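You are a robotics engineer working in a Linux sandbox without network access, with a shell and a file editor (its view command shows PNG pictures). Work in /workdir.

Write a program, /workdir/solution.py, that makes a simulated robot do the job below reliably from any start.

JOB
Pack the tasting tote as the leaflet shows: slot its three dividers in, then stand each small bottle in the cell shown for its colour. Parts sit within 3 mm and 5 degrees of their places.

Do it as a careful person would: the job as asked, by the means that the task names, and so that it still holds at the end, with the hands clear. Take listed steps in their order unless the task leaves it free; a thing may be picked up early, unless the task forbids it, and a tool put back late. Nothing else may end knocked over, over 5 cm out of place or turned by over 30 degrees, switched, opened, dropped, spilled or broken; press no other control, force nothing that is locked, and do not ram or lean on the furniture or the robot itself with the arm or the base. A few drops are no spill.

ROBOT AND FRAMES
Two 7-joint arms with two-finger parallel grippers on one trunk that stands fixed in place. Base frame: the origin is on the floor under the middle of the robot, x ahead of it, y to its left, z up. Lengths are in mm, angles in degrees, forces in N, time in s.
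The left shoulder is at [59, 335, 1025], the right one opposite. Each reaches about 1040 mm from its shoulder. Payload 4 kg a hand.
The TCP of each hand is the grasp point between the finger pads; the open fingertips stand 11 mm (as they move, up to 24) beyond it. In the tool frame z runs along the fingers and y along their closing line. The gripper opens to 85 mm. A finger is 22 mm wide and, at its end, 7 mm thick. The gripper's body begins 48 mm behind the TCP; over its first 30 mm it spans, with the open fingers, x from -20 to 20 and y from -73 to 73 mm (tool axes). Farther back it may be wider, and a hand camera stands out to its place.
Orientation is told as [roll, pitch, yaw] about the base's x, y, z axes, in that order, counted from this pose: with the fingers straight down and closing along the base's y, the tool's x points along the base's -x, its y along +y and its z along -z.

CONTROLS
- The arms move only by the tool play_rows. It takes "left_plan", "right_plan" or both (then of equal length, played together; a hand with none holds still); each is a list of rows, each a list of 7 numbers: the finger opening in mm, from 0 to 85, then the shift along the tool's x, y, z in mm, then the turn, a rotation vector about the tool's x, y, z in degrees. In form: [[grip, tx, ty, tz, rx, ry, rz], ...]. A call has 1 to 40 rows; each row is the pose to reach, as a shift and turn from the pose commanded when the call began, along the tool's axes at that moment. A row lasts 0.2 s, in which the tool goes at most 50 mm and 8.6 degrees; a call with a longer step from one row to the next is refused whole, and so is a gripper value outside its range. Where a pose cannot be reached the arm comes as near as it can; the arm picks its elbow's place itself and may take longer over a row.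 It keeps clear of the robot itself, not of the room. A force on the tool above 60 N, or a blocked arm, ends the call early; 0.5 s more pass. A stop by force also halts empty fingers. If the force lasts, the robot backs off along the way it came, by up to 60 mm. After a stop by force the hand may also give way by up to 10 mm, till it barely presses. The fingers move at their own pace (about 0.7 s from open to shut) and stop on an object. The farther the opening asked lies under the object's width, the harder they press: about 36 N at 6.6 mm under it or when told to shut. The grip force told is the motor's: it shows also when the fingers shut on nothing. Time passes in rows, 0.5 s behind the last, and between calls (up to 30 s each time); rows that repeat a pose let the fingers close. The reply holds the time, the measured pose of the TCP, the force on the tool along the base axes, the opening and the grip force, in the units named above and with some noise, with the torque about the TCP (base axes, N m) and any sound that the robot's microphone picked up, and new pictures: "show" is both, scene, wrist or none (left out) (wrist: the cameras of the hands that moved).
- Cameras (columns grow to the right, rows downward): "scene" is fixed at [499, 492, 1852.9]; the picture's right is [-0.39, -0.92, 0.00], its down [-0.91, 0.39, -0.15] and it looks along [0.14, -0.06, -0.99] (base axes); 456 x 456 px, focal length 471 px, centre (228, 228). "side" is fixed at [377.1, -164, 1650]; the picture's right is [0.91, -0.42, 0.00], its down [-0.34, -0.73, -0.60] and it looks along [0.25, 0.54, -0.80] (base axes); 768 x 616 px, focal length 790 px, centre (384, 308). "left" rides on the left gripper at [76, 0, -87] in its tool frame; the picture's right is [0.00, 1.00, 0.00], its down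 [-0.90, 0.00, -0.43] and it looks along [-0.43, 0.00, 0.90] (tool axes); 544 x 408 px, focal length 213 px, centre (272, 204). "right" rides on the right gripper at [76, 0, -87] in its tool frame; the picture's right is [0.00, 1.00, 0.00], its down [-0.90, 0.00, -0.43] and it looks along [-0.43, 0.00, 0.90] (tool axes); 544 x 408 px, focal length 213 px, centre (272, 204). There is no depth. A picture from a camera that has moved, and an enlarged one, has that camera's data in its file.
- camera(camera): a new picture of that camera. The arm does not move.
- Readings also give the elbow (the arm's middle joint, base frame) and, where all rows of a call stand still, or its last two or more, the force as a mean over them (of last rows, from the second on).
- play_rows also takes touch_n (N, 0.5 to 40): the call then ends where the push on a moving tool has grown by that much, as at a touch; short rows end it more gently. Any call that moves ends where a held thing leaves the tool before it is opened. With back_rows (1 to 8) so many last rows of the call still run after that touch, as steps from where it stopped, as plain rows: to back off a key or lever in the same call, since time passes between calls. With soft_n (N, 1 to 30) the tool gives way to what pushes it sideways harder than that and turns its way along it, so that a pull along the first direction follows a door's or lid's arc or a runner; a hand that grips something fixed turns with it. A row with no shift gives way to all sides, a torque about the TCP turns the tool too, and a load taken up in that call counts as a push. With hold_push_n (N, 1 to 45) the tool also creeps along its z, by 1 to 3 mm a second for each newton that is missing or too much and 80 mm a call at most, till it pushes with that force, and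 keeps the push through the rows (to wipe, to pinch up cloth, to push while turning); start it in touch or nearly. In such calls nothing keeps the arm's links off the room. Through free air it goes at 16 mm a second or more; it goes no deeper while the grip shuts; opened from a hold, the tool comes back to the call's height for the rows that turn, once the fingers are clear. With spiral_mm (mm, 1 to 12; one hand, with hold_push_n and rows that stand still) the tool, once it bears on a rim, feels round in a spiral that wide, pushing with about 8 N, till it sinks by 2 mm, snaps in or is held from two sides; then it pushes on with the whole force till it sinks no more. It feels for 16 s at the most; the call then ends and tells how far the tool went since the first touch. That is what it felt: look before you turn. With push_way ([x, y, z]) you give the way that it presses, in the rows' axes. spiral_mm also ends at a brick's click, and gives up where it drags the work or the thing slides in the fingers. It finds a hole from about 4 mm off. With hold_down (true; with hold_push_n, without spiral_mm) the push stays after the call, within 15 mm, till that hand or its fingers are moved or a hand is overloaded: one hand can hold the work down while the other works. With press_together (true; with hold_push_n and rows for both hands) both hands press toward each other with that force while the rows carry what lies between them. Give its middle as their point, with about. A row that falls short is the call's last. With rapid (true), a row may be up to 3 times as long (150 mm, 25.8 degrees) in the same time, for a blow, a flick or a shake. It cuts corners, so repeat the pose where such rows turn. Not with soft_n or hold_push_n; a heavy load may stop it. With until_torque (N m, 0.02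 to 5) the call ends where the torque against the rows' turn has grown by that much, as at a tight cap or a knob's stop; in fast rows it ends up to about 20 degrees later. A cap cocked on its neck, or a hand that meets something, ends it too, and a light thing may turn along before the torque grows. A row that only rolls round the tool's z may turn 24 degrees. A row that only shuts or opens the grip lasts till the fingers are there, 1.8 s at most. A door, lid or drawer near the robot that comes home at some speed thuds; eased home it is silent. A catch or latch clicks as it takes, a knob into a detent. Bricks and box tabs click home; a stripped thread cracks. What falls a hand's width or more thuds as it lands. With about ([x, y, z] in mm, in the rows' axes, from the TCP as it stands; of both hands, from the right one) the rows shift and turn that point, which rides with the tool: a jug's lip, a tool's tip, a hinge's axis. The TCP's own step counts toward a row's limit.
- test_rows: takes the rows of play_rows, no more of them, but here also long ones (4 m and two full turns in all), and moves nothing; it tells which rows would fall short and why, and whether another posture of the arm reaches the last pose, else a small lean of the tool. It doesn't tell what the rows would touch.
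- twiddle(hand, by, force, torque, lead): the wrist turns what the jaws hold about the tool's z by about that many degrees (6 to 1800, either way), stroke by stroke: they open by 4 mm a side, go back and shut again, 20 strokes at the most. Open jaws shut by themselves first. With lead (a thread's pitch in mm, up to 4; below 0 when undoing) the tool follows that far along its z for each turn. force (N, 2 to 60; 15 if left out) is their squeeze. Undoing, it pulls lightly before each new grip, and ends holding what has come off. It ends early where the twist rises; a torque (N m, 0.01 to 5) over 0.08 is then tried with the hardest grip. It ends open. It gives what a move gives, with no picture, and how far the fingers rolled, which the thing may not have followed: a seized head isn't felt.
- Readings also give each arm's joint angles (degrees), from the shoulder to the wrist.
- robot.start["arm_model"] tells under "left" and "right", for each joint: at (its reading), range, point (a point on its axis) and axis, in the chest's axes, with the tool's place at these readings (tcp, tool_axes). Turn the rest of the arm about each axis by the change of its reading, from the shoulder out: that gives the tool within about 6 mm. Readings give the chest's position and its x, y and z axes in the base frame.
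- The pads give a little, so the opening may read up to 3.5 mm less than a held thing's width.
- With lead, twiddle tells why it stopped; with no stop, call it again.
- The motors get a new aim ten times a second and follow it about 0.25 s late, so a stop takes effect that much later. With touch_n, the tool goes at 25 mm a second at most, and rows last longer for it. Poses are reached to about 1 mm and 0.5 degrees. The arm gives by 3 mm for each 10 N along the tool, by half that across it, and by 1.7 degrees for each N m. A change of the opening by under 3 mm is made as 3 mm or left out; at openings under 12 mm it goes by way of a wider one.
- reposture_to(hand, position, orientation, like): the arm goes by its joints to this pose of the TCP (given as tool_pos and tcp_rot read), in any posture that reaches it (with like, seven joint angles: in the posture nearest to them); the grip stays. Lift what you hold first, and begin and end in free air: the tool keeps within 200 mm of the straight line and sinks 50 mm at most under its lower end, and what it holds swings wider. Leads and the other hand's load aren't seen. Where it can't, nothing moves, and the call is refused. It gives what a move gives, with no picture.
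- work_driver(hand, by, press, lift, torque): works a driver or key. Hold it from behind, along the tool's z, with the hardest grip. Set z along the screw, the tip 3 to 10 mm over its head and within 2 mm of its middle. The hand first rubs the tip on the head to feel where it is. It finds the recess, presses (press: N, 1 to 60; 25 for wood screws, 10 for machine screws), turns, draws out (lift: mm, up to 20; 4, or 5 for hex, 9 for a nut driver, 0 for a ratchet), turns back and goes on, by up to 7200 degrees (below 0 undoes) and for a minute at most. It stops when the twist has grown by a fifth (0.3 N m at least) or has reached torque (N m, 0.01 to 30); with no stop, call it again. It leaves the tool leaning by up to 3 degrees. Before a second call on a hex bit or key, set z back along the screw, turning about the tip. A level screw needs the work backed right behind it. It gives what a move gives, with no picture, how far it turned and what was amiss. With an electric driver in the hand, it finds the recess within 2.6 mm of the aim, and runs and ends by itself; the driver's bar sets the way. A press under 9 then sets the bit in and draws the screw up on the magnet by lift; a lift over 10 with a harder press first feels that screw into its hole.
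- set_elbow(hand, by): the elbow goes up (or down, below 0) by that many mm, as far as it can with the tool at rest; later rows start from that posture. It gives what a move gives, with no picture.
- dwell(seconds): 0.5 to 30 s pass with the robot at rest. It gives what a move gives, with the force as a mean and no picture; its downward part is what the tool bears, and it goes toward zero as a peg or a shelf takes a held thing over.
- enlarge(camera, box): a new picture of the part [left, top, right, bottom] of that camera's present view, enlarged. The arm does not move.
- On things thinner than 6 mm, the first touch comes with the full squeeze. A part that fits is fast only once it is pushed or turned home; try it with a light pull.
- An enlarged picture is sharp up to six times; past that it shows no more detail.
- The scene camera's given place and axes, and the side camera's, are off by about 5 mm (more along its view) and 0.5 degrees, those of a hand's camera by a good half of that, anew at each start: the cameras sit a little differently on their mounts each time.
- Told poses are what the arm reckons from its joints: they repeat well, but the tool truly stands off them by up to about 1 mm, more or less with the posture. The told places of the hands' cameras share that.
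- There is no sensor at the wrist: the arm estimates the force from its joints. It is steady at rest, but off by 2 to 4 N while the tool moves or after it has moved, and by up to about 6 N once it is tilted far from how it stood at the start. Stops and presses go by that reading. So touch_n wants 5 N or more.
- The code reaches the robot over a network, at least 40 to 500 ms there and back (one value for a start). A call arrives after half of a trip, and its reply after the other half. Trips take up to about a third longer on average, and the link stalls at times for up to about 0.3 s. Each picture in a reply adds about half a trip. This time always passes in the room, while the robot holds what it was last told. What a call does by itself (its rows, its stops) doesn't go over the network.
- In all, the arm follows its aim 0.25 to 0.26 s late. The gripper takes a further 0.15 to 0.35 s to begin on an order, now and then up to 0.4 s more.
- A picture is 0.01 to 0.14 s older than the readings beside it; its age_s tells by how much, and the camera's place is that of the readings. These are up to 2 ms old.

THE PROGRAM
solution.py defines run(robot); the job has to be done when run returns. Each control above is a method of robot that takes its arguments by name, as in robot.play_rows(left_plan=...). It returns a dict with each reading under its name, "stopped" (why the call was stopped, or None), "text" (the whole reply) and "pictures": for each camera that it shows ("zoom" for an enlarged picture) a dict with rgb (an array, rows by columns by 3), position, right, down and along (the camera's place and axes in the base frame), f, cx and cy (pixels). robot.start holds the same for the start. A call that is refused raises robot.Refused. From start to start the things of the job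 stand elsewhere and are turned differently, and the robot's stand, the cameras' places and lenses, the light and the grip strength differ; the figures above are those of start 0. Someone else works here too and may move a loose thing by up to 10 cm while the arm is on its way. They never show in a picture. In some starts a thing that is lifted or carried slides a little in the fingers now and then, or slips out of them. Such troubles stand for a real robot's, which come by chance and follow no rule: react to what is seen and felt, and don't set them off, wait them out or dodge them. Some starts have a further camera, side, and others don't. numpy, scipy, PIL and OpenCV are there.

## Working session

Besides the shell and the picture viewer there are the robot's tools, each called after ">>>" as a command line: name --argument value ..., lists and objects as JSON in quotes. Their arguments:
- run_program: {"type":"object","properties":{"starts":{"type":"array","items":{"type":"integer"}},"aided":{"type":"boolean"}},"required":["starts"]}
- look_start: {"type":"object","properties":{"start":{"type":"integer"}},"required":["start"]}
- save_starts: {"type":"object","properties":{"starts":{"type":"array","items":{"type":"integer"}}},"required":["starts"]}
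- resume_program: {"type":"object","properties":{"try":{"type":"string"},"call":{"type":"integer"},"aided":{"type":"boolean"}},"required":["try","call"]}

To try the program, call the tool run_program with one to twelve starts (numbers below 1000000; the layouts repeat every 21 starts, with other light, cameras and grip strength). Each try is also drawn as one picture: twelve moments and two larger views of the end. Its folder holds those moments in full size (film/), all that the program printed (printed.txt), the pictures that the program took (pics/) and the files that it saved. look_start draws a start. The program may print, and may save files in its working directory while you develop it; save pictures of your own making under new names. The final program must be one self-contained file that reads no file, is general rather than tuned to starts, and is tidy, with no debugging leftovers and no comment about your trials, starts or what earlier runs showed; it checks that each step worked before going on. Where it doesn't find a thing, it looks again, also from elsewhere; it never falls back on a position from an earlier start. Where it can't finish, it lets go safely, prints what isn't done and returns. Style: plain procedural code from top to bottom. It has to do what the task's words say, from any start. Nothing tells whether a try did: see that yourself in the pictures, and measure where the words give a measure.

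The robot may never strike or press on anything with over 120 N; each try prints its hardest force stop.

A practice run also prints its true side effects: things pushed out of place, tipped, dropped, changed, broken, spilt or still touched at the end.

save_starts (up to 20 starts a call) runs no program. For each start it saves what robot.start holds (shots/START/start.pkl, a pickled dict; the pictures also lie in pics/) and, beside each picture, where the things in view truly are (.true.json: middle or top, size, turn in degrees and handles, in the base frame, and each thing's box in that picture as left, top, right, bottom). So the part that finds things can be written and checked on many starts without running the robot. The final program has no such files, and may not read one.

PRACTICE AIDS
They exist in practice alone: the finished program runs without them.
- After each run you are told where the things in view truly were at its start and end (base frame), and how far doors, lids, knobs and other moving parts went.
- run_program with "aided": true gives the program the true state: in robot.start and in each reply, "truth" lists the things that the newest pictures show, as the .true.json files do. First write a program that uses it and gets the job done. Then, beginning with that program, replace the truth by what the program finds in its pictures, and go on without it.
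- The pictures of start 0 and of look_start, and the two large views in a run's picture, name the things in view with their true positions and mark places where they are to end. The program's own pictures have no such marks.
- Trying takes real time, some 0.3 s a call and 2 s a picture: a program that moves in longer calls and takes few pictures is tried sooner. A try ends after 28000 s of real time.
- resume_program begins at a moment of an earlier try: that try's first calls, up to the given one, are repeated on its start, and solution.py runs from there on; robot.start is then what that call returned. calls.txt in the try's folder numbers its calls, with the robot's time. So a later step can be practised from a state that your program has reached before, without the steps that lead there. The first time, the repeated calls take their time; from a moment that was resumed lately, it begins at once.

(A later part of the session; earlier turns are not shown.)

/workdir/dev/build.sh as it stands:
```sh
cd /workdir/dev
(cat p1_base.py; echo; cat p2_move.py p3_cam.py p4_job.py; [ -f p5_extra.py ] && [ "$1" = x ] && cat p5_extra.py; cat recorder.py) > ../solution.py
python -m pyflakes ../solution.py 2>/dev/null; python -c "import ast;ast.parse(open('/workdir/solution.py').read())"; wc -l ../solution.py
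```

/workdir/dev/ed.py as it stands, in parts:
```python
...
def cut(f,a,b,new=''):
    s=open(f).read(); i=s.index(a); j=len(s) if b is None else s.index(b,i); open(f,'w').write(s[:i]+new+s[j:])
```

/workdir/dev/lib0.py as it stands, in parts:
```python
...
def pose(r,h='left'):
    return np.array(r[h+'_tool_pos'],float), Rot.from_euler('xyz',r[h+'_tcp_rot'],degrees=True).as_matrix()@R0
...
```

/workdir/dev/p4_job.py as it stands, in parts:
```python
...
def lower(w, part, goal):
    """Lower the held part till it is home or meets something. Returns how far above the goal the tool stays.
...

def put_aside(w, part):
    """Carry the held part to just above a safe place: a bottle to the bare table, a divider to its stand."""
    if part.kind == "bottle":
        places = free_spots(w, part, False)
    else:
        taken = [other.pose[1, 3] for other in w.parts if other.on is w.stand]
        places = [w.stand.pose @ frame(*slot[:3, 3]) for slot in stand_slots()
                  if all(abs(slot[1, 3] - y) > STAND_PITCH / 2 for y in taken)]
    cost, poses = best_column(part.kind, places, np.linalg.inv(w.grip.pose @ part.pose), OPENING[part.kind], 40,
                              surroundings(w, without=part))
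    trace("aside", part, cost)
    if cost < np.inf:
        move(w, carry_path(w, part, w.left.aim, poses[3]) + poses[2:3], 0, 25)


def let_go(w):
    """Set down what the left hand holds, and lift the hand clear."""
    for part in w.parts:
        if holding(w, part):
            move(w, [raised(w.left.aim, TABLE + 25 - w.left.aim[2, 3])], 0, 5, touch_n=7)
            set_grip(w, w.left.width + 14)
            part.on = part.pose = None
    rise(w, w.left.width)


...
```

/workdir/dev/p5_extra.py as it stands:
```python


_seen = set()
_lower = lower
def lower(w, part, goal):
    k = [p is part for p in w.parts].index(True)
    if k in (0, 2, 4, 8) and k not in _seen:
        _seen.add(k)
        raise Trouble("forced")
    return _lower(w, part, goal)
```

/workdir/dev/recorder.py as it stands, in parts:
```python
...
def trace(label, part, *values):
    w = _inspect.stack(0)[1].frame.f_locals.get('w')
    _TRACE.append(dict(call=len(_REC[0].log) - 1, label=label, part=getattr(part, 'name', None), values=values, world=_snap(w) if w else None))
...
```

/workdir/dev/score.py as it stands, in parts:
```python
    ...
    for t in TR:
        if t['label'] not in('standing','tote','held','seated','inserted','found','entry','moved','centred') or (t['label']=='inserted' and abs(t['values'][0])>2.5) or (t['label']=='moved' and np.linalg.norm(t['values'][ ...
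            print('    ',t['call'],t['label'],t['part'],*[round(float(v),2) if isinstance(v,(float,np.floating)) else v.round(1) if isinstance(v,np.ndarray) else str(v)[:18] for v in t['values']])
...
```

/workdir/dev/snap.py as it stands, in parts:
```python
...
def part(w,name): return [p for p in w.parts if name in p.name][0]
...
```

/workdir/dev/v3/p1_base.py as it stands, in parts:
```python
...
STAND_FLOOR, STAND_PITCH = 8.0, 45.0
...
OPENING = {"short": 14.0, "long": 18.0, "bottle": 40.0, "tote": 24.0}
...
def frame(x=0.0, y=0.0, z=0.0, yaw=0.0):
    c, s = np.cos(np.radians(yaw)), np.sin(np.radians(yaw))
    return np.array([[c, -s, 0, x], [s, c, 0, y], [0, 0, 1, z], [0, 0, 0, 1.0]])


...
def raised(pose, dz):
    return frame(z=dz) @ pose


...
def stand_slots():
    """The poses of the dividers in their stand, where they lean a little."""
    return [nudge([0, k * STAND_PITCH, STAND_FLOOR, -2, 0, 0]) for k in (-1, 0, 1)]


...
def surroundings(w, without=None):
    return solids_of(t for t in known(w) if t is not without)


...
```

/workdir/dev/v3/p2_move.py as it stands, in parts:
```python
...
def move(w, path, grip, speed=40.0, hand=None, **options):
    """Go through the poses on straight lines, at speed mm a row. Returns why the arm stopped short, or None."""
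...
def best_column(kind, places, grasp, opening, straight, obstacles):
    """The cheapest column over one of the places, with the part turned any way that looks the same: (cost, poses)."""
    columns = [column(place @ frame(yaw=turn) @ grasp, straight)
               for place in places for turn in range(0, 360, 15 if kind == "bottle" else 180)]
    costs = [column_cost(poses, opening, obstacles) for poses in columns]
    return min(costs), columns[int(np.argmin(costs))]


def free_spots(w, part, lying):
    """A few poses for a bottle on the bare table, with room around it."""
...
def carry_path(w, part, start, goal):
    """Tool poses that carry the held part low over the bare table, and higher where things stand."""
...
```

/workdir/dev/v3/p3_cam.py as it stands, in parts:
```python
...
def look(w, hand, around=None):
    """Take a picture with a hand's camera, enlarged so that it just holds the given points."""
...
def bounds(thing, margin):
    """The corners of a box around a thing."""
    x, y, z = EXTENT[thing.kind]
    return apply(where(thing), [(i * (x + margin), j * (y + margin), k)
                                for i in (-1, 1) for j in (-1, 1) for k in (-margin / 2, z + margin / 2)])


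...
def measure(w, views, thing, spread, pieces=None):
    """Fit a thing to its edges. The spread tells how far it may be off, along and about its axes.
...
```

View /workdir/runs/032_start116/film.png

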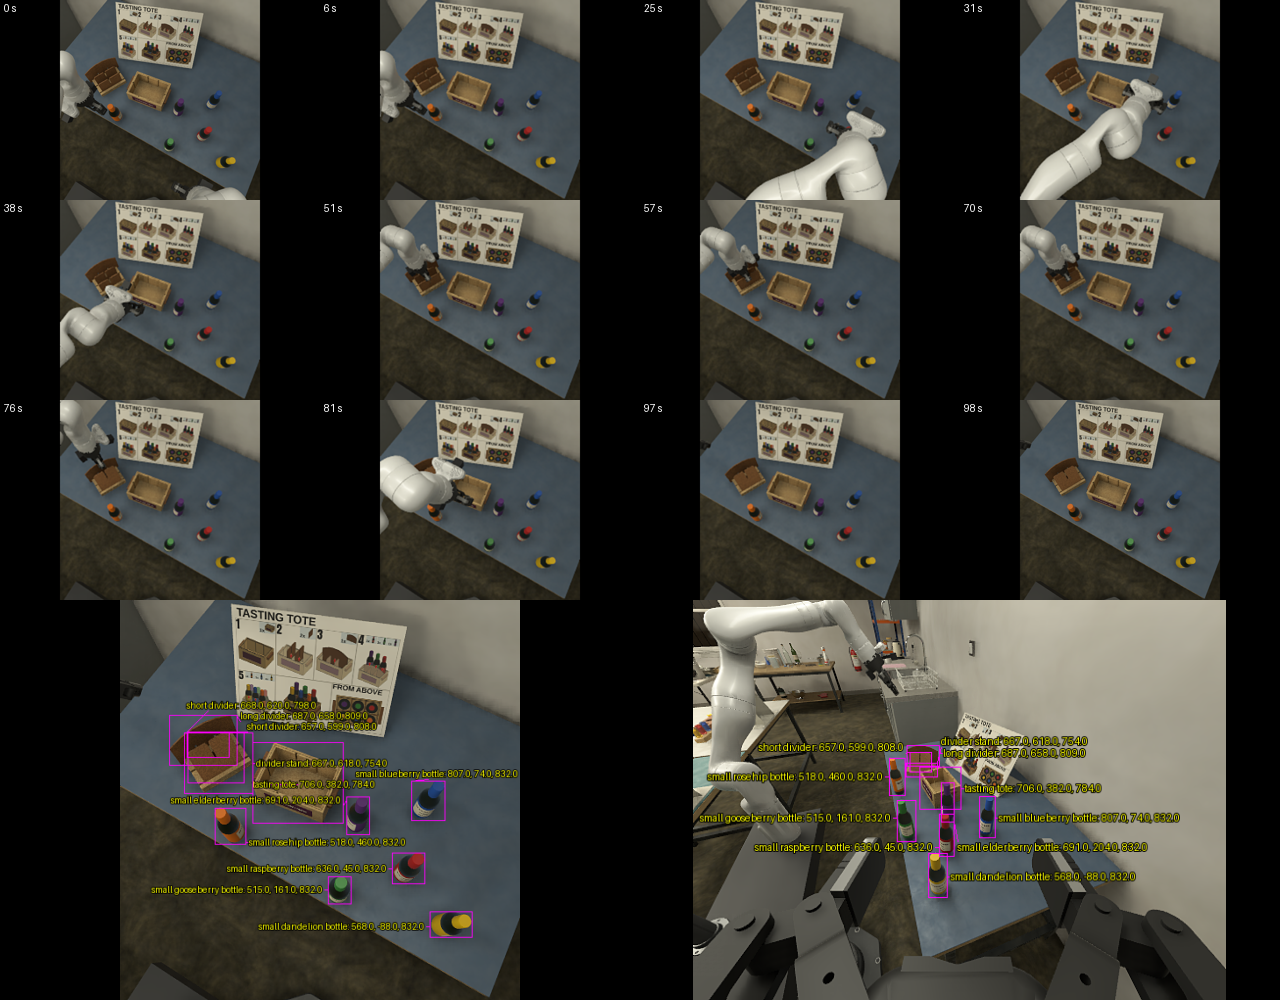

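```bash
cd /workdir/dev; cat > /tmp/e3.py <<'EOF'
import sys; sys.path.insert(0,'/workdir/dev')
from ed import *
f='/workdir/dev/p4_job.py'
cut(f,'def put_aside(w, part):','def let_go','''def put_aside(w, part):
    """Take the held part to a safe place: a bottle to just above the bare table, a divider into its stand."""
    waiting = [other for other in w.parts if other.on is w.stand]
    if part.kind == "bottle":
        places = free_spots(w, part, False)
    else:
        places = [w.stand.pose @ frame(*slot[:3, 3]) for slot in stand_slots()
                  if all(abs(slot[1, 3] - other.pose[1, 3]) > STAND_PITCH / 2 for other in waiting)]
    cost, poses = best_column(part.kind, places, np.linalg.inv(w.grip.pose @ part.pose), OPENING[part.kind], 40,
                              surroundings(w, without=part))
    trace("aside", part, cost)
    if cost == np.inf or move(w, carry_path(w, part, w.left.aim, poses[3]) + poses[2:3], 0, 25):
        return
    if part.kind != "bottle":
        slot = np.linalg.inv(w.stand.pose) @ poses[0]
        views = [look(w, hand, bounds(w.stand, 20)) for hand in (w.left, w.right)]
        measure(w, views, w.stand, (8, 8, 0, 0, 0, 3), [w.stand] + waiting)
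        for shift in (0, 1, -1, 2, -2, 3, -3):
            goal = w.stand.pose @ frame(y=shift) @ slot
            if move(w, [raised(w.left.aim, 6), raised(goal, 28)], 0, 10) or lower(w, part, goal) < 9:
                break


''')
EOF
python /tmp/e3.py; sh build.sh x
```

```text
1527 ../solution.py
```

>>> run_program --starts '[116,117,118]' --aided true

```text
start 116: the program ran to its end; ended at 588 s after 346 calls; force stops 0; side effects: none; picture: runs/033_start116/film.png
truly, at the start (base frame, mm): tasting tote middle [706.0, 382.0, 784.0], turned -83.0 degrees; short divider middle [666.0, 616.0, 798.0], turned -27.0 degrees; short divider middle [646.0, 576.0, 798.0], turned -27.0 degrees; long divider middle [686.0, 657.0, 809.0], turned -27.0 degrees; small elderberry bottle middle [691.0, 204.0, 832.0], turned -157.0 degrees; small gooseberry bottle middle [515.0, 161.0, 832.0], turned -38.0 degrees; small raspberry bottle middle [636.0, 45.0, 832.0], turned -69.0 degrees; small dandelion bottle middle [568.0, -88.0, 832.0], turned 3.0 degrees; small blueberry bottle middle [807.0, 74.0, 832.0], turned -72.0 degrees; small rosehip bottle middle [518.0, 460.0, 832.0], turned 64.0 degrees; divider stand middle [665.0, 615.0, 754.0], turned -117.0 degrees
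truly, at the end (base frame, mm): tasting tote middle [706.0, 384.0, 784.0], turned -83.0 degrees; short divider middle [704.0, 412.0, 798.0], turned 7.0 degrees; short divider middle [711.0, 356.0, 798.0], turned 7.0 degrees; long divider middle [707.0, 384.0, 809.0], turned -83.0 degrees; small elderberry bottle middle [727.0, 442.0, 840.0], turned -135.0 degrees; small gooseberry bottle middle [734.0, 386.0, 840.0], turned -32.0 degrees; small raspberry bottle middle [742.0, 330.0, 840.0], turned -32.0 degrees; small dandelion bottle middle [671.0, 437.0, 840.0], turned 55.0 degrees; small blueberry bottle middle [678.0, 379.0, 840.0], turned -64.0 degrees; small rosehip bottle middle [685.0, 321.0, 840.0], turned 11.0 degrees; divider stand middle [667.0, 618.0, 754.0], turned -117.0 degrees; leaflet middle [974.0, 484.0, 873.0], turned -70.0 degrees
The tote is packed.

start 117: the program ran to its end; ended at 666 s after 343 calls; force stops 0; side effects: none; picture: runs/033_start117/film.png
truly, at the start (base frame, mm): tasting tote middle [742.0, 414.0, 784.0], turned 93.0 degrees; short divider middle [616.0, 624.0, 798.0], turned -18.0 degrees; short divider middle [602.0, 582.0, 798.0], turned -18.0 degrees; long divider middle [630.0, 667.0, 809.0], turned -18.0 degrees; small elderberry bottle middle [612.0, -35.0, 832.0], turned -164.0 degrees; small gooseberry bottle middle [749.0, -84.0, 832.0], turned -1.0 degrees; small raspberry bottle middle [575.0, 51.0, 832.0], turned 156.0 degrees; small dandelion bottle middle [645.0, 184.0, 832.0], turned 100.0 degrees; small blueberry bottle middle [532.0, 256.0, 832.0], turned 16.0 degrees; small rosehip bottle middle [614.0, 418.0, 832.0], turned -21.0 degrees; divider stand middle [615.0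, 623.0, 754.0], turned -108.0 degrees
truly, at the end (base frame, mm): tasting tote middle [743.0, 415.0, 784.0], turned 93.0 degrees; short divider middle [744.0, 387.0, 798.0], turned 3.0 degrees; short divider middle [741.0, 443.0, 798.0], turned 3.0 degrees; long divider middle [742.0, 415.0, 809.0], turned 93.0 degrees; small elderberry bottle middle [717.0, 356.0, 840.0], turned -131.0 degrees; small gooseberry bottle middle [713.0, 414.0, 840.0], turned 41.0 degrees; small raspberry bottle middle [711.0, 470.0, 840.0], turned -155.0 degrees; small dandelion bottle middle [776.0, 360.0, 840.0], turned 114.0 degrees; small blueberry bottle middle [770.0, 415.0, 840.0], turned 20.0 degrees; small rosehip bottle middle [768.0, 472.0, 840.0], turned -18.0 degrees; leaflet middle [975.0, 440.0, 873.0], turned -90.0 degrees; divider stand middle [617.0, 629.0, 754.0], turned -109.0 degrees
The tote is packed.

start 118: the program ran to its end; ended at 607 s after 352 calls; force stops 0; side effects: none; picture: runs/033_start118/film.png
truly, at the start (base frame, mm): tasting tote middle [731.0, 449.0, 784.0], turned -173.0 degrees; short divider middle [590.0, 738.0, 798.0], turned -18.0 degrees; short divider middle [576.0, 695.0, 798.0], turned -18.0 degrees; long divider middle [604.0, 781.0, 809.0], turned -18.0 degrees; small elderberry bottle middle [638.0, 255.0, 832.0], turned 53.0 degrees; small gooseberry bottle middle [793.0, 171.0, 832.0], turned -62.0 degrees; small raspberry bottle middle [556.0, 406.0, 832.0], turned -166.0 degrees; small dandelion bottle middle [618.0, 75.0, 832.0], turned 74.0 degrees; small blueberry bottle middle [625.0, 166.0, 832.0], turned 19.0 degrees; small rosehip bottle middle [788.0, 270.0, 832.0], turned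 120.0 degrees
truly, at the end (base frame, mm): tasting tote middle [702.0, 444.0, 784.0], turned -174.0 degrees; short divider middle [674.0, 441.0, 798.0], turned 96.0 degrees; short divider middle [730.0, 447.0, 798.0], turned 96.0 degrees; long divider middle [702.0, 444.0, 809.0], turned 6.0 degrees; small elderberry bottle middle [763.0, 422.0, 840.0], turned 75.0 degrees; small gooseberry bottle middle [705.0, 416.0, 840.0], turned -41.0 degrees; small raspberry bottle middle [649.0, 410.0, 840.0], turned 170.0 degrees; small dandelion bottle middle [755.0, 478.0, 840.0], turned 110.0 degrees; small blueberry bottle middle [699.0, 472.0, 840.0], turned 40.0 degrees; small rosehip bottle middle [642.0, 466.0, 840.0], turned 126.0 degrees; divider stand middle [592.0, 743.0, 754.0], turned -109.0 degrees; leaflet middle [981.0, 321.0, 873.0], turned -96.0 degrees
The tote is packed.
```

```bash
cd /workdir/dev; python score.py 33 2>&1 | grep -v endwise | cut -c1-130; cp p5_extra.py p5_aside.py; cp p5_mover.py p5_extra.py; sh build.sh x
```

```text
116 worst 2.3 BAD 1 ('small rosehip bottle', [3.0, -0.5, -0.3], 0) stan 0.56 tote 0.89 held 0.64 seat 0.74 slid [-5, 3, -3, 2, -3,
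     35 aside short divider 2.28
     40 trouble short divider forced
     50 located short divider 1.36 divider stand [647.6 575.5 748. ] 1.0 [1.4 1.  1.  1.  0.9 0.9 1.  1.  0.9 0.9 1.  1.  0.9]
     57 located short divider 1.39 divider stand [647.9 575.5 748. ] 1.0 [1.4 1.2 1.  1.2 1.  1.2 1.  1.2 1.  1.2 1.  1.2 0.9]
     116 aside long divider 2.46
     121 trouble long divider forced
     131 located long divider 1.59 None [649.1 580.8 748.8] 1.0 [1.6 1.6 1.1 1.2 1.  1.6 1.  1.1 1.1 1.6 1.  1.1 1.1]
     191 aside green bottle 0.26
     192 trouble green bottle forced
     202 located green bottle 1.75 None [587.9 149.7 740. ] 1.0 [1.7 1.3 1.4 1.4]
     309 aside yellow bottle 0.85
     310 trouble yellow bottle forced
     320 located yellow bottle 1.76 None [588.3 199.  740. ] 1.0 [1.8 1.5 1.5 1.5]
117 worst 2.1 ok stan 0.55 tote 0.89 held 0.74 seat 0.82 slid []
     35 aside short divider 2.09
     40 trouble short divider forced
     50 located short divider 1.39 None [603.1 580.3 768.3] 1.0 [1.4 1.4 1.  1.3 1.  1.3 1.  1.4 1.  1.1 1.  1.4 1. ]
     57 located short divider 1.34 divider stand [602.8 580.9 748. ] 1.0 [1.3 1.3 0.9 1.2 1.  1.3 1.  1.2 0.9 1.3 0.9 1.2 0.9]
     116 aside long divider 2.59
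     121 trouble long divider forced
     131 located long divider 1.59 divider stand [605.4 583.9 748. ] 1.0 [1.6 1.  1.6 1.1 1.1 0.9 1.6 1.  1.1 0.9 1.1 1.  1.6 0.9]
     190 aside green bottle 0.21
     191 trouble green bottle forced
     201 located green bottle 1.82 None [739.3  -0.9 740. ] 1.0 [1.8 1.5 1.3 1.5]
     304 aside yellow bottle 0.01
     305 trouble yellow bottle forced
     315 located yellow bottle 1.8 None [738.9 150.9 740. ] 1.0 [1.8 1.5 1.5 1.5]
118 worst 1.6 ok stan 0.59 tote 0.88 held 0.73 seat 0.82 slid []
     44 aside short divider 2.48
     49 trouble short divider forced
     59 located short divider 1.43 divider stand [577.5 695.5 748. ] 1.0 [1.4 1.2 1.  1.2 1.1 1.2 1.  1.2 1.  1.2 1.1 1.2 1.1]
     66 located short divider 1.45 divider stand [577.5 696.6 748. ] 1.0 [1.5 1.2 1.  1.2 0.9 1.  0.9 0.9 0.9 0.9 1.1 0.8 1. ]
     125 aside long divider 2.69
     130 trouble long divider forced
     140 located long divider 1.59 divider stand [576.3 696.4 748. ] 1.0 [1.6 1.6 1.  1.1 1.  1.6 1.  1.2 0.9 1.6 1.  1.1 1. ]
     199 aside green bottle 0.01
     200 trouble green bottle forced
     210 located green bottle 1.84 None [739.4 150.4 740. ] 1.0 [1.8 1.3 1.3 1.4]
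     317 aside orange bottle 0.28
     318 trouble orange bottle forced
     328 located orange bottle 1.91 None [739.  650.8 740. ] 1.0 [1.9 1.5 1.6 1.6]
1550 ../solution.py
```

>>> run_program --starts '[119,120,121,122,123,124,125,126,127,128]' --aided true

```text
start 119: the program ran to its end; ended at 509 s after 259 calls; force stops 0; side effects: none; picture: runs/034_start119/film.png
truly, at the start (base frame, mm): tasting tote middle [673.0, 373.0, 784.0], turned -3.0 degrees; short divider middle [602.0, 528.0, 798.0], turned 6.0 degrees; short divider middle [607.0, 484.0, 798.0], turned 6.0 degrees; long divider middle [597.0, 573.0, 809.0], turned 6.0 degrees; small elderberry bottle middle [616.0, 182.0, 832.0], turned 111.0 degrees; small gooseberry bottle middle [583.0, 16.0, 832.0], turned 78.0 degrees; small raspberry bottle middle [685.0, -70.0, 832.0], turned 102.0 degrees; small dandelion bottle middle [673.0, 97.0, 832.0], turned 150.0 degrees; small blueberry bottle middle [534.0, 138.0, 832.0], turned 0.0 degrees; small rosehip bottle middle [534.0, -112.0, 832.0], turned -76.0 degrees; divider stand middle [602.0, 527.0, 754.0], turned -84.0 degrees
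truly, at the end (base frame, mm): tasting tote middle [673.0, 373.0, 784.0], turned -3.0 degrees; short divider middle [644.0, 376.0, 798.0], turned 87.0 degrees; short divider middle [701.0, 372.0, 798.0], turned 87.0 degrees; long divider middle [673.0, 374.0, 809.0], turned -3.0 degrees; small elderberry bottle middle [617.0, 406.0, 840.0], turned 139.0 degrees; small gooseberry bottle middle [673.0, 402.0, 840.0], turned 118.0 degrees; small raspberry bottle middle [733.0, 398.0, 840.0], turned 144.0 degrees; small dandelion bottle middle [614.0, 349.0, 840.0], turned 177.0 degrees; small blueberry bottle middle [672.0, 347.0, 840.0], turned 57.0 degrees; small rosehip bottle middle [728.0, 343.0, 840.0], turned -22.0 degrees; divider stand middle [602.0, 531.0, 754.0], turned -83.0 degrees; leaflet middle [989.0, 425.0, 873.0], turned -91.0 degrees
The tote is packed.

start 120: the program ran to its end; ended at 451 s after 249 calls; force stops 0; side effects: none; picture: runs/034_start120/film.png
truly, at the start (base frame, mm): tasting tote middle [738.0, 352.0, 784.0], turned -159.0 degrees; short divider middle [620.0, 555.0, 798.0], turned -8.0 degrees; short divider middle [613.0, 511.0, 798.0], turned -8.0 degrees; long divider middle [626.0, 600.0, 809.0], turned -8.0 degrees; small elderberry bottle middle [712.0, 167.0, 832.0], turned 137.0 degrees; small gooseberry bottle middle [556.0, -8.0, 832.0], turned -176.0 degrees; small raspberry bottle middle [535.0, 268.0, 832.0], turned -11.0 degrees; small dandelion bottle middle [550.0, 85.0, 832.0], turned 77.0 degrees; small blueberry bottle middle [626.0, 183.0, 832.0], turned -81.0 degrees; small rosehip bottle middle [649.0, 10.0, 832.0], turned 12.0 degrees; divider stand middle [619.0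, 554.0, 754.0], turned -98.0 degrees
truly, at the end (base frame, mm): tasting tote middle [738.0, 352.0, 784.0], turned -159.0 degrees; short divider middle [711.0, 341.0, 798.0], turned -69.0 degrees; short divider middle [764.0, 361.0, 798.0], turned -69.0 degrees; long divider middle [738.0, 351.0, 809.0], turned 21.0 degrees; small elderberry bottle middle [802.0, 345.0, 840.0], turned 158.0 degrees; small gooseberry bottle middle [748.0, 323.0, 840.0], turned -136.0 degrees; small raspberry bottle middle [696.0, 304.0, 840.0], turned 10.0 degrees; small dandelion bottle middle [781.0, 398.0, 840.0], turned 102.0 degrees; small blueberry bottle middle [729.0, 379.0, 840.0], turned -60.0 degrees; small rosehip bottle middle [674.0, 357.0, 840.0], turned 36.0 degrees; divider stand middle [620.0, 556.0, 754.0], turned -98.0 degrees; leaflet middle [998.0, 256.0, 873.0], turned -86.0 degrees
The tote is packed.

start 121: the program ran to its end; ended at 383 s after 254 calls; force stops 0; side effects: none; picture: runs/034_start121/film.png
truly, at the start (base frame, mm): tasting tote middle [755.0, 417.0, 784.0], turned -6.0 degrees; short divider middle [587.0, 663.0, 798.0], turned -13.0 degrees; short divider middle [577.0, 619.0, 798.0], turned -13.0 degrees; long divider middle [597.0, 707.0, 809.0], turned -13.0 degrees; small elderberry bottle middle [699.0, 267.0, 832.0], turned -17.0 degrees; small gooseberry bottle middle [711.0, -63.0, 832.0], turned 84.0 degrees; small raspberry bottle middle [695.0, 185.0, 832.0], turned 57.0 degrees; small dandelion bottle middle [577.0, 28.0, 832.0], turned 153.0 degrees; small blueberry bottle middle [607.0, 246.0, 832.0], turned -108.0 degrees; small rosehip bottle middle [875.0, 48.0, 832.0], turned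 29.0 degrees; divider stand middle [587.0, 661.0, 754.0], turned -103.0 degrees
truly, at the end (base frame, mm): tasting tote middle [755.0, 414.0, 784.0], turned -5.0 degrees; short divider middle [727.0, 417.0, 798.0], turned 85.0 degrees; short divider middle [784.0, 412.0, 798.0], turned 85.0 degrees; long divider middle [756.0, 414.0, 809.0], turned -5.0 degrees; small elderberry bottle middle [700.0, 447.0, 840.0], turned -7.0 degrees; small gooseberry bottle middle [757.0, 443.0, 840.0], turned 124.0 degrees; small raspberry bottle middle [814.0, 437.0, 840.0], turned 84.0 degrees; small dandelion bottle middle [697.0, 392.0, 840.0], turned -166.0 degrees; small blueberry bottle middle [753.0, 387.0, 840.0], turned -98.0 degrees; small rosehip bottle middle [809.0, 379.0, 840.0], turned 69.0 degrees; leaflet middle [1025.0, 405.0, 873.0], turned -79.0 degrees; divider stand middle [587.0, 663.0, 754.0], turned -103.0 degrees
The tote is packed.

start 122: the program ran to its end; ended at 526 s after 343 calls; force stops 0; side effects: none; picture: runs/034_start122/film.png
truly, at the start (base frame, mm): tasting tote middle [736.0, 365.0, 784.0], turned 72.0 degrees; short divider middle [709.0, 570.0, 798.0], turned -6.0 degrees; short divider middle [705.0, 525.0, 798.0], turned -6.0 degrees; long divider middle [714.0, 615.0, 809.0], turned -6.0 degrees; small elderberry bottle middle [559.0, 1.0, 832.0], turned -32.0 degrees; small gooseberry bottle middle [590.0, 137.0, 832.0], turned 155.0 degrees; small raspberry bottle middle [678.0, -24.0, 832.0], turned -70.0 degrees; small dandelion bottle middle [753.0, 166.0, 832.0], turned -132.0 degrees; small blueberry bottle middle [598.0, 426.0, 832.0], turned 99.0 degrees; small rosehip bottle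 middle [843.0, 183.0, 832.0], turned -64.0 degrees; divider stand middle [709.0, 569.0, 754.0], turned -96.0 degrees
truly, at the end (base frame, mm): tasting tote middle [679.0, 350.0, 784.0], turned 72.0 degrees; short divider middle [670.0, 323.0, 798.0], turned -17.0 degrees; short divider middle [687.0, 378.0, 798.0], turned -18.0 degrees; long divider middle [679.0, 350.0, 809.0], turned 72.0 degrees; small elderberry bottle middle [633.0, 304.0, 840.0], turned -5.0 degrees; small gooseberry bottle middle [651.0, 360.0, 840.0], turned -178.0 degrees; small raspberry bottle middle [669.0, 413.0, 840.0], turned -34.0 degrees; small dandelion bottle middle [689.0, 288.0, 840.0], turned -119.0 degrees; small blueberry bottle middle [706.0, 341.0, 840.0], turned 71.0 degrees; small rosehip bottle middle [723.0, 395.0, 840.0], turned -52.0 degrees; leaflet middle [1006.0, 248.0, 873.0], turned -88.0 degrees; divider stand middle [710.0, 574.0, 754.0], turned -96.0 degrees
The tote is packed.

start 123: the program ran to its end; ended at 389 s after 245 calls; force stops 0; side effects: none; picture: runs/034_start123/film.png
truly, at the start (base frame, mm): tasting tote middle [605.0, 335.0, 784.0], turned -106.0 degrees; short divider middle [648.0, 550.0, 798.0], turned 8.0 degrees; short divider middle [654.0, 506.0, 798.0], turned 8.0 degrees; long divider middle [642.0, 595.0, 809.0], turned 8.0 degrees; small elderberry bottle middle [611.0, -42.0, 832.0], turned 8.0 degrees; small gooseberry bottle middle [627.0, 34.0, 832.0], turned -14.0 degrees; small raspberry bottle middle [813.0, 78.0, 832.0], turned -103.0 degrees; small dandelion bottle middle [823.0, 284.0, 832.0], turned -10.0 degrees; small blueberry bottle middle [570.0, 153.0, 832.0], turned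 -135.0 degrees; small rosehip bottle middle [696.0, 139.0, 832.0], turned -130.0 degrees; divider stand middle [648.0, 549.0, 754.0], turned -82.0 degrees
truly, at the end (base frame, mm): tasting tote middle [605.0, 335.0, 784.0], turned -106.0 degrees; short divider middle [597.0, 308.0, 798.0], turned -16.0 degrees; short divider middle [613.0, 362.0, 798.0], turned -16.0 degrees; long divider middle [606.0, 335.0, 809.0], turned 74.0 degrees; small elderberry bottle middle [649.0, 380.0, 840.0], turned 37.0 degrees; small gooseberry bottle middle [632.0, 326.0, 840.0], turned 14.0 degrees; small raspberry bottle middle [616.0, 272.0, 840.0], turned -90.0 degrees; small dandelion bottle middle [594.0, 398.0, 840.0], turned -11.0 degrees; small blueberry bottle middle [578.0, 342.0, 840.0], turned -121.0 degrees; small rosehip bottle middle [561.0, 286.0, 840.0], turned -100.0 degrees; divider stand middle [648.0, 554.0, 754.0], turned -82.0 degrees
The tote is packed.

start 124: the program ran to its end; ended at 222 s after 103 calls; force stops 0; side effects: none; picture: runs/034_start124/film.png
truly, at the start (base frame, mm): tasting tote middle [706.0, 411.0, 784.0], turned 93.0 degrees; short divider middle [602.0, 625.0, 798.0], turned 19.0 degrees; short divider middle [617.0, 582.0, 798.0], turned 19.0 degrees; long divider middle [588.0, 668.0, 809.0], turned 19.0 degrees; small elderberry bottle middle [600.0, 109.0, 832.0], turned -146.0 degrees; small gooseberry bottle middle [694.0, 193.0, 832.0], turned -124.0 degrees; small raspberry bottle middle [624.0, 18.0, 832.0], turned -141.0 degrees; small dandelion bottle middle [586.0, 267.0, 832.0], turned -173.0 degrees; small blueberry bottle middle [718.0, -38.0, 832.0], turned 38.0 degrees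; small rosehip bottle middle [582.0, 384.0, 832.0], turned 100.0 degrees; divider stand middle [603.0, 624.0, 754.0], turned -71.0 degrees
truly, at the end (base frame, mm): tasting tote middle [676.0, 407.0, 784.0], turned 93.0 degrees; short divider middle [602.0, 627.0, 798.0], turned 18.0 degrees; short divider middle [675.0, 436.0, 798.0], turned 3.0 degrees; long divider middle [588.0, 670.0, 809.0], turned 18.0 degrees; small elderberry bottle middle [600.0, 109.0, 832.0], turned -146.0 degrees; small gooseberry bottle middle [694.0, 193.0, 832.0], turned -124.0 degrees; small raspberry bottle middle [624.0, 18.0, 832.0], turned -141.0 degrees; small dandelion bottle middle [586.0, 267.0, 832.0], turned -173.0 degrees; small blueberry bottle middle [718.0, -38.0, 832.0], turned 38.0 degrees; small rosehip bottle middle [582.0, 384.0, 832.0], turned 100.0 degrees; divider stand middle [602.0, 625.0, 754.0], turned -72.0 degrees
Stopped, because the tote stands too far away and cannot be drawn nearer. Not packed: short divider, long divider, red bottle, green bottle, purple bottle, orange bottle, blue bottle, yellow bottle.

start 125: the program ran to its end; ended at 215 s after 99 calls; force stops 0; side effects: none; picture: runs/034_start125/film.png
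truly, at the start (base frame, mm): tasting tote middle [690.0, 372.0, 784.0], turned -133.0 degrees; short divider middle [724.0, 606.0, 798.0], turned -12.0 degrees; short divider middle [714.0, 562.0, 798.0], turned -12.0 degrees; long divider middle [733.0, 650.0, 809.0], turned -12.0 degrees; small elderberry bottle middle [681.0, -68.0, 832.0], turned -154.0 degrees; small gooseberry bottle middle [609.0, 80.0, 832.0], turned -87.0 degrees; small raspberry bottle middle [716.0, 165.0, 832.0], turned 6.0 degrees; small dandelion bottle middle [532.0, 200.0, 832.0], turned 150.0 degrees; small blueberry bottle middle [562.0, -21.0, 832.0], turned -72.0 degrees; small rosehip bottle middle [847.0, 104.0, 832.0], turned 179.0 degrees; divider stand middle [723.0, 604.0, 754.0], turned -102.0 degrees
truly, at the end (base frame, mm): tasting tote middle [691.0, 372.0, 784.0], turned -133.0 degrees; short divider middle [662.0, 361.0, 803.0], turned -74.0 degrees; short divider middle [711.0, 392.0, 798.0], turned -43.0 degrees; long divider middle [733.0, 651.0, 809.0], turned -12.0 degrees; small elderberry bottle middle [681.0, -68.0, 832.0], turned -154.0 degrees; small gooseberry bottle middle [609.0, 80.0, 832.0], turned -87.0 degrees; small raspberry bottle middle [716.0, 165.0, 832.0], turned 6.0 degrees; small dandelion bottle middle [532.0, 200.0, 832.0], turned 150.0 degrees; small blueberry bottle middle [562.0, -21.0, 832.0], turned -72.0 degrees; small rosehip bottle middle [847.0, 104.0, 832.0], turned 179.0 degrees; divider stand middle [724.0, 607.0, 754.0], turned -102.0 degrees
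Stopped, because the short divider is lost. Not packed: short divider, long divider, purple bottle, green bottle, red bottle, yellow bottle, blue bottle, orange bottle.

start 126: the program ran to its end; ended at 453 s after 268 calls; force stops 0; side effects: none; picture: runs/034_start126/film.png
truly, at the start (base frame, mm): tasting tote middle [737.0, 382.0, 784.0], turned -89.0 degrees; short divider middle [626.0, 641.0, 798.0], turned -33.0 degrees; short divider middle [602.0, 603.0, 798.0], turned -33.0 degrees; long divider middle [650.0, 679.0, 809.0], turned -33.0 degrees; small elderberry bottle middle [591.0, 373.0, 832.0], turned 7.0 degrees; small gooseberry bottle middle [679.0, 97.0, 832.0], turned -126.0 degrees; small raspberry bottle middle [747.0, 218.0, 832.0], turned -26.0 degrees; small dandelion bottle middle [593.0, 68.0, 832.0], turned 148.0 degrees; small blueberry bottle middle [548.0, 292.0, 832.0], turned 154.0 degrees; small rosehip bottle middle [564.0, 157.0, 832.0], turned 18.0 degrees; divider stand middle [625.0, 640.0, 754.0], turned -123.0 degrees
truly, at the end (base frame, mm): tasting tote middle [738.0, 382.0, 784.0], turned -88.0 degrees; short divider middle [739.0, 354.0, 798.0], turned 2.0 degrees; short divider middle [737.0, 410.0, 798.0], turned 2.0 degrees; long divider middle [738.0, 382.0, 809.0], turned 91.0 degrees; small elderberry bottle middle [765.0, 439.0, 840.0], turned 22.0 degrees; small gooseberry bottle middle [766.0, 382.0, 840.0], turned -94.0 degrees; small raspberry bottle middle [768.0, 326.0, 840.0], turned -10.0 degrees; small dandelion bottle middle [708.0, 438.0, 840.0], turned -166.0 degrees; small blueberry bottle middle [709.0, 379.0, 840.0], turned -160.0 degrees; small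 rosehip bottle middle [711.0, 326.0, 840.0], turned 19.0 degrees; leaflet middle [1041.0, 356.0, 873.0], turned -94.0 degrees; divider stand middle [627.0, 642.0, 754.0], turned -123.0 degrees
The tote is packed.

start 127: the program ran to its end; ended at 452 s after 246 calls; force stops 0; side effects: none; picture: runs/034_start127/film.png
truly, at the start (base frame, mm): tasting tote middle [777.0, 434.0, 784.0], turned 166.0 degrees; short divider middle [602.0, 683.0, 798.0], turned 30.0 degrees; short divider middle [625.0, 644.0, 798.0], turned 30.0 degrees; long divider middle [580.0, 722.0, 809.0], turned 30.0 degrees; small elderberry bottle middle [601.0, 537.0, 832.0], turned 77.0 degrees; small gooseberry bottle middle [719.0, 258.0, 832.0], turned 69.0 degrees; small raspberry bottle middle [610.0, 81.0, 832.0], turned 25.0 degrees; small dandelion bottle middle [507.0, 56.0, 832.0], turned -176.0 degrees; small blueberry bottle middle [549.0, 215.0, 832.0], turned 111.0 degrees; small rosehip bottle middle [612.0, 442.0, 832.0], turned -165.0 degrees; divider stand middle [603.0, 682.0, 754.0], turned -60.0 degrees
truly, at the end (base frame, mm): tasting tote middle [778.0, 432.0, 784.0], turned 166.0 degrees; short divider middle [750.0, 438.0, 798.0], turned 76.0 degrees; short divider middle [806.0, 424.0, 798.0], turned 76.0 degrees; long divider middle [778.0, 431.0, 809.0], turned -14.0 degrees; small elderberry bottle middle [826.0, 389.0, 840.0], turned 63.0 degrees; small gooseberry bottle middle [770.0, 402.0, 840.0], turned 69.0 degrees; small raspberry bottle middle [716.0, 416.0, 840.0], turned 55.0 degrees; small dandelion bottle middle [840.0, 443.0, 840.0], turned -130.0 degrees; small blueberry bottle middle [785.0, 458.0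, 840.0], turned 82.0 degrees; small rosehip bottle middle [732.0, 472.0, 840.0], turned 166.0 degrees; divider stand middle [601.0, 686.0, 754.0], turned -60.0 degrees; leaflet middle [1044.0, 386.0, 873.0], turned -96.0 degrees
The tote is packed.

start 128: the program ran to its end; ended at 402 s after 232 calls; force stops 0; side effects: none; picture: runs/034_start128/film.png
truly, at the start (base frame, mm): tasting tote middle [713.0, 376.0, 784.0], turned 132.0 degrees; short divider middle [621.0, 608.0, 798.0], turned 8.0 degrees; short divider middle [627.0, 564.0, 798.0], turned 8.0 degrees; long divider middle [615.0, 653.0, 809.0], turned 8.0 degrees; small elderberry bottle middle [611.0, 183.0, 832.0], turned 94.0 degrees; small gooseberry bottle middle [769.0, 177.0, 832.0], turned -131.0 degrees; small raspberry bottle middle [641.0, 45.0, 832.0], turned 55.0 degrees; small dandelion bottle middle [797.0, -12.0, 832.0], turned 47.0 degrees; small blueberry bottle middle [526.0, 410.0, 832.0], turned 109.0 degrees; small rosehip bottle middle [522.0, -76.0, 832.0], turned -62.0 degrees; divider stand middle [622.0, 607.0, 754.0], turned -82.0 degrees
truly, at the end (base frame, mm): tasting tote middle [711.0, 360.0, 784.0], turned 135.0 degrees; short divider middle [690.0, 380.0, 798.0], turned 45.0 degrees; short divider middle [731.0, 340.0, 798.0], turned 45.0 degrees; long divider middle [711.0, 359.0, 809.0], turned -45.0 degrees; small elderberry bottle middle [731.0, 301.0, 840.0], turned 109.0 degrees; small gooseberry bottle middle [692.0, 340.0, 840.0], turned -116.0 degrees; small raspberry bottle middle [650.0, 379.0, 840.0], turned 85.0 degrees; small dandelion bottle middle [771.0, 340.0, 840.0], turned 107.0 degrees; small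 blueberry bottle middle [731.0, 381.0, 840.0], turned 154.0 degrees; small rosehip bottle middle [691.0, 420.0, 840.0], turned 13.0 degrees; divider stand middle [621.0, 609.0, 754.0], turned -82.0 degrees; leaflet middle [1032.0, 227.0, 873.0], turned -88.0 degrees
The tote is packed.
```

```bash
cd /workdir/dev; sed -i "s/'moved','centred')/'moved','centred','endwise')/" score.py; python score.py 34 2>&1 | cut -c1-150
```

```text
119 worst 2.0 ok stan 0.62 tote 0.16 held 0.76 seat 0.85 slid [3, 6, 25]
     20 MOVER divider stand [45.5 81.5  0.   0.   0.  -2.8]
     23 moved divider stand 0.41 0.87 [-43.3 -87.3  -0.    0.   -0.    2.5]
     89 MOVER red bottle [-28.4 -59.5   0.    0.    0.    0. ]
     92 moved red bottle 0.23 0.94 [25.4 59.8  0.   0.   0.   0. ]
     125 MOVER tote [ 39.3 -90.3   0.    0.    0.  -19.4]
     130 moved tote 0.2 0.68 [-66.3  72.2  -0.   -0.    0.   19.6]
     137 inserted green bottle 3.01 None [0.1 0.6 3. ] 0
     165 MOVER orange bottle [60.4 20.2  0.   0.   0.   0. ]
     168 moved orange bottle 0.01 0.88 [-61.1 -16.6   0.    0.    0.    0. ]
     235 located yellow bottle 1.86 None [672.  97. 740.] 1.0 [1.9 1.3 1.3 1.3]
120 worst 2.0 ok stan 0.20 tote 0.27 held 0.75 seat 0.85 slid []
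     31 MOVER tote [ 29.6 -32.8   0.   -0.   -0.   -5.4]
     36 moved tote 0.42 0.75 [-32.8  29.8   0.1  -0.    0.    5.4]
     74 MOVER divider stand [-34.3 -57.4   0.    0.   -0.    9.7]
     85 moved divider stand 0.3 0.76 [ 43.4  52.7  -0.   -0.    0.  -10.9]
     85 located long divider 1.61 None [625.9 603.4 746.4] 1.0 [1.  1.6 1.6 1.  1.3 1.  1.6 1.  1.3 1.1 1.6 0.9 1.2 1.1]
     151 MOVER tote [ 51.3 -25.1   0.    0.   -0.   24.1]
     154 moved tote 0.26 0.9 [-36.4  43.9  -0.    0.   -0.  -24.1]
     207 MOVER tote [ 30.4 -39.   -0.    0.   -0.  -15.2]
     212 moved tote 0.23 0.92 [-39.7  29.9   0.    0.   -0.   15.2]
     241 inserted orange bottle 5.62 stopped in row 28  [0.7 0.  5.6] 0
121 worst 2.2 ok stan 0.26 tote 0.22 held 0.71 seat 0.78 slid []
     31 MOVER tote [-51.9 -42.3   0.   -0.    0.   18.2]
     36 moved tote 0.44 0.78 [ 62.8  20.9   0.1   0.   -0.  -17.1]
     60 MOVER tote [-73.6  28.8   0.    0.   -0.   -4.1]
     65 moved tote 0.41 0.87 [ 75.7 -23.5  -0.   -0.    0.    4.1]
     122 MOVER green bottle [ 12.1 -41.6   0.    0.    0.    0. ]
     125 moved green bottle 0.1 0.93 [-11.8  37.5   0.    0.    0.    0. ]
     197 MOVER blue bottle [-36.8  58.7   0.    0.    0.    0. ]
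     208 located blue bottle 1.79 None [606.5 245.2 740. ] 1.0 [1.8 1.4 1.4 1.4]
122 worst 1.3 ok stan 0.25 tote 0.88 held 0.69 seat 0.80 slid [6, 11, 26, 9, 19]
     49 MOVER divider stand [-34.5  35.2  -0.   -0.    0.  -17. ]
     60 moved divider stand 0.58 0.9 [ 42.6 -24.1   0.   -0.   -0.   17.1]
     60 located short divider 1.1 None [715.  620.  863.9] -0.8 [0.8 1.1 0.8 1.1 1.  1.  1.  0.9 0.8 1.1 0.9 1.1]
     67 located short divider 1.34 divider stand [708.6 570.6 748. ] 1.0 [1.3 1.  0.9 1.1 0.9 1.  0.9 1.1 0.9 1.  1.  0.9 1.1]
     85 trouble short divider the tote stands to
     92 located short divider 1.09 None [707.3 560.2 784.7] 0.79 [0.8 1.1 0.8 1.1 1.  1.  0.9 1.  1.1 0.9 1.1 1. ]
     99 located short divider 1.43 divider stand [708.6 571.5 748. ] 1.0 [1.4 1.  1.  1.1 0.9 1.1 0.9 1.1 0.9 1.  1.1 0.9 1.1]
     115 inserted short divider 11.59 stopped in row 18  [ 0.2 -0.3 11.6] 0
     170 located red bottle 1.84 None [679.2 -24.  740. ] 1.0 [1.8 1.5 1.5 1.5]
     186 inserted red bottle 18.68 stopped in row 26  [ 0.7 -1.4 18.7] 0
     202 MOVER green bottle [ 11.6 -64.9   0.    0.    0.    0. ]
     205 moved green bottle 0.04 0.86 [-11.7  69.8   0.    0.    0.    0. ]
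     234 MOVER purple bottle [28.4 35.5  0.   0.   0.   0. ]
     245 located purple bottle 1.79 None [558.5   1.  740. ] 1.0 [1.8 1.4 1.3 1.2]
     271 MOVER orange bottle [-6.  78.9  0.   0.   0.   0. ]
     274 moved orange bottle 0.02 0.97 [  2.6 -73.8   0.    0.    0.    0. ]
123 worst 2.4 ok stan 0.74 tote 0.22 held 0.62 seat 0.80 slid []
     20 MOVER tote [ 30.  -73.6   0.    0.    0.   18. ]
     23 moved tote 0.4 0.81 [ -4.8  79.3  -0.1  -0.   -0.  -18. ]
     53 MOVER tote [ 27.5 -35.9  -0.    0.    0.   -5.2]
     58 moved tote 0.6 0.91 [-30.6  33.4   0.    0.    0.    5.2]
     115 MOVER green bottle [ -2.3 -71.2   0.    0.    0.    0. ]
     118 moved green bottle 0.08 0.9 [-1.2 71.   0.   0.   0.   0. ]
     144 MOVER red bottle [-16.   43.4   0.    0.    0.    0. ]
     147 moved red bottle 0.05 0.95 [ 18.  -45.8   0.    0.    0.    0. ]
124 worst 1.1 BAD 8 ('small elderberry bottle', [-236.6, 62.5, -8.3], 0) stan 0.31 tote 0.88 held 0.80 seat 0.90 slid []
     20 MOVER divider stand [-41.3  46.4   0.    0.    0.    3.2]
     23 moved divider stand 0.48 0.84 [ 36.6 -45.7  -0.    0.   -0.   -3.1]
     48 MOVER divider stand [ 0.9 47.9 -0.   0.   0.  -6.2]
     59 moved divider stand 0.6 0.91 [  3.6 -47.7   0.   -0.   -0.    6.1]
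     59 located short divider 1.46 divider stand [600.7 625.1 748. ] 1.0 [1.5 1.  1.  0.9 1.  1.2 0.9 0.9 0.9 1.  1.  1.  1. ]
     66 located short divider 1.47 divider stand [601.1 624.6 748. ] 1.0 [1.5 1.  1.1 1.  1.  1.1 1.  1.3 1.  0.8 1.  0.9 0.9]
     75 trouble short divider the tote stands to
     82 located short divider 1.43 divider stand [600.7 625.1 748. ] 1.0 [1.4 1.  0.9 1.1 1.  1.  0.9 1.  1.1 1.1 0.9 1.  0.9]
     89 located short divider 1.45 divider stand [600.9 624.5 748. ] 1.0 [1.4 1.2 1.  1.2 1.1 0.9 1.  0.9 0.9 0.9 0.9 0.9 0.9]
     89 trouble short divider the tote stands to
     96 located short divider 1.46 divider stand [600.7 625.1 748. ] 1.0 [1.5 1.2 1.  1.3 1.1 1.3 1.  1.2 1.1 1.1 0.9 1.  1. ]
     103 located short divider 1.47 divider stand [600.6 626.  748. ] 1.0 [1.5 1.1 1.  1.1 1.  1.1 0.9 1.1 0.9 0.9 1.  0.9 1. ]
     103 trouble short divider the tote stands to
125 worst 0.5 BAD 8 ('small elderberry bottle', [385.6, 263.8, -8.3], 0) stan 0.61 tote 0.98 held 0.81 seat 0.90 slid []
     42 MOVER tote [ 22.2 -52.8  -0.   -0.   -0.  -24.4]
     45 moved tote 0.49 0.91 [-42.4  39.4   0.    0.   -0.   24.5]
     64 located short divider 1.1 None [653.4 331.3 763.1] 0.85 [0.9 1.  0.9 1.  1.  1.  0.9 1.  1.1 1.  1.  1.1 1.1]
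     71 located short divider 1.26 None [612.2 348.2 805.5] -0.02 [0.9 1.  0.9 1.  1.  1.3 1.1 1.1 1.1 1.1 1.  1.  1. ]
     71 trouble short divider there is no way to
     78 located short divider 1.29 None [611.5 349.1 807.4] -0.04 [0.9 1.2 1.1 1.1 1.1 1.1 1.3 1.1 1.1 1.1 1.1 1.1 1.3]
     85 located short divider 1.39 None [613.2 345.1 803.2] -0.0 [0.9 1.  1.1 1.1 1.1 1.4 1.1 1.3 1.1 1.1 1.1 1.1 1.1]
     85 trouble short divider there is no way to
     92 located short divider 1.31 None [612.2 348.1 804. ] -0.02 [0.9 1.1 1.  1.  1.  1.1 1.3 1.1 1.  1.1 1.2 1.1 1. ]
     99 located short divider 1.14 None [609.1 351.  810.9] -0.1 [0.9 1.  1.  1.  1.  1.  1.1 1.1 1.  1.1 1.1 1.  1.1]
126 worst 2.3 ok stan 0.20 tote 0.23 held 0.72 seat 0.83 slid [-2, 2]
     31 MOVER tote [-39.3 -44.3  -0.   -0.   -0.    1.7]
     36 moved tote 0.39 0.81 [41.4 43.1  0.  -0.  -0.  -1.5]
     74 MOVER divider stand [-92.  -33.    0.   -0.    0.    3.5]
     85 moved divider stand 0.35 0.72 [96.8 38.6  0.  -0.   0.  -3.6]
     85 located long divider 1.66 None [653.  679.2 746.3] 1.0 [1.3 1.7 0.9 1.2 0.8 1.7 0.9 1.2 0.9 1.7 0.9 1.2 1. ]
     110 MOVER purple bottle [15.8 53.5  0.   0.   0.   0. ]
     121 located purple bottle 1.81 None [590.9 372.2 740. ] 1.0 [1.8 1.5 1.5 1.5]
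     193 MOVER yellow bottle [-67.7 -14.1   0.    0.    0.    0. ]
     196 moved yellow bottle 0.01 0.94 [67. 11.  0.  0.  0.  0.]
127 worst 2.7 ok stan 0.09 tote 0.31 held 0.69 seat 0.78 slid []
     53 MOVER tote [ 8.5 44.   0.   0.  -0.   0.4]
     58 moved tote 0.64 0.91 [ -8.5 -44.7   0.   -0.   -0.   -0.3]
     71 MOVER tote [15.9 36.1  0.   0.  -0.  10.9]
     74 moved tote 0.54 0.83 [-24.8 -30.7   0.    0.    0.  -11.2]
     140 MOVER red bottle [17.2 43.   0.   0.   0.  -0. ]
     151 located red bottle 1.79 None [610.4  78.1 740. ] 1.0 [1.8 1.3 1.3 1.3]
     175 MOVER yellow bottle [ 28.7 -54.2   0.    0.    0.    0. ]
     178 moved yellow bottle 0.07 0.93 [-29.2  53.3   0.    0.    0.    0. ]
128 worst 1.8 ok stan 0.56 tote 0.31 held 0.70 seat 0.82 slid [-2]
     20 MOVER divider stand [-41.6   8.3   0.    0.    0.   -5. ]
     23 moved divider stand 0.6 0.84 [43.8 -2.2 -0.   0.  -0.   4.9]
     78 MOVER tote [-26.2  44.    0.    0.    0.    0.9]
     83 moved tote 0.63 0.9 [ 14.8 -32.1   0.2   0.    0.    2.4]
     140 MOVER tote [-57.4  69.5   0.    0.    0.   21.3]
     143 moved tote 0.18 0.7 [ 26.7 -86.9  -0.    0.    0.  -21.1]
     206 MOVER tote [-11.7  36.    0.    0.    0.  -24.7]
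     209 moved tote 0.36 0.82 [ 26.2 -27.8  -0.    0.    0.   25.1]
```

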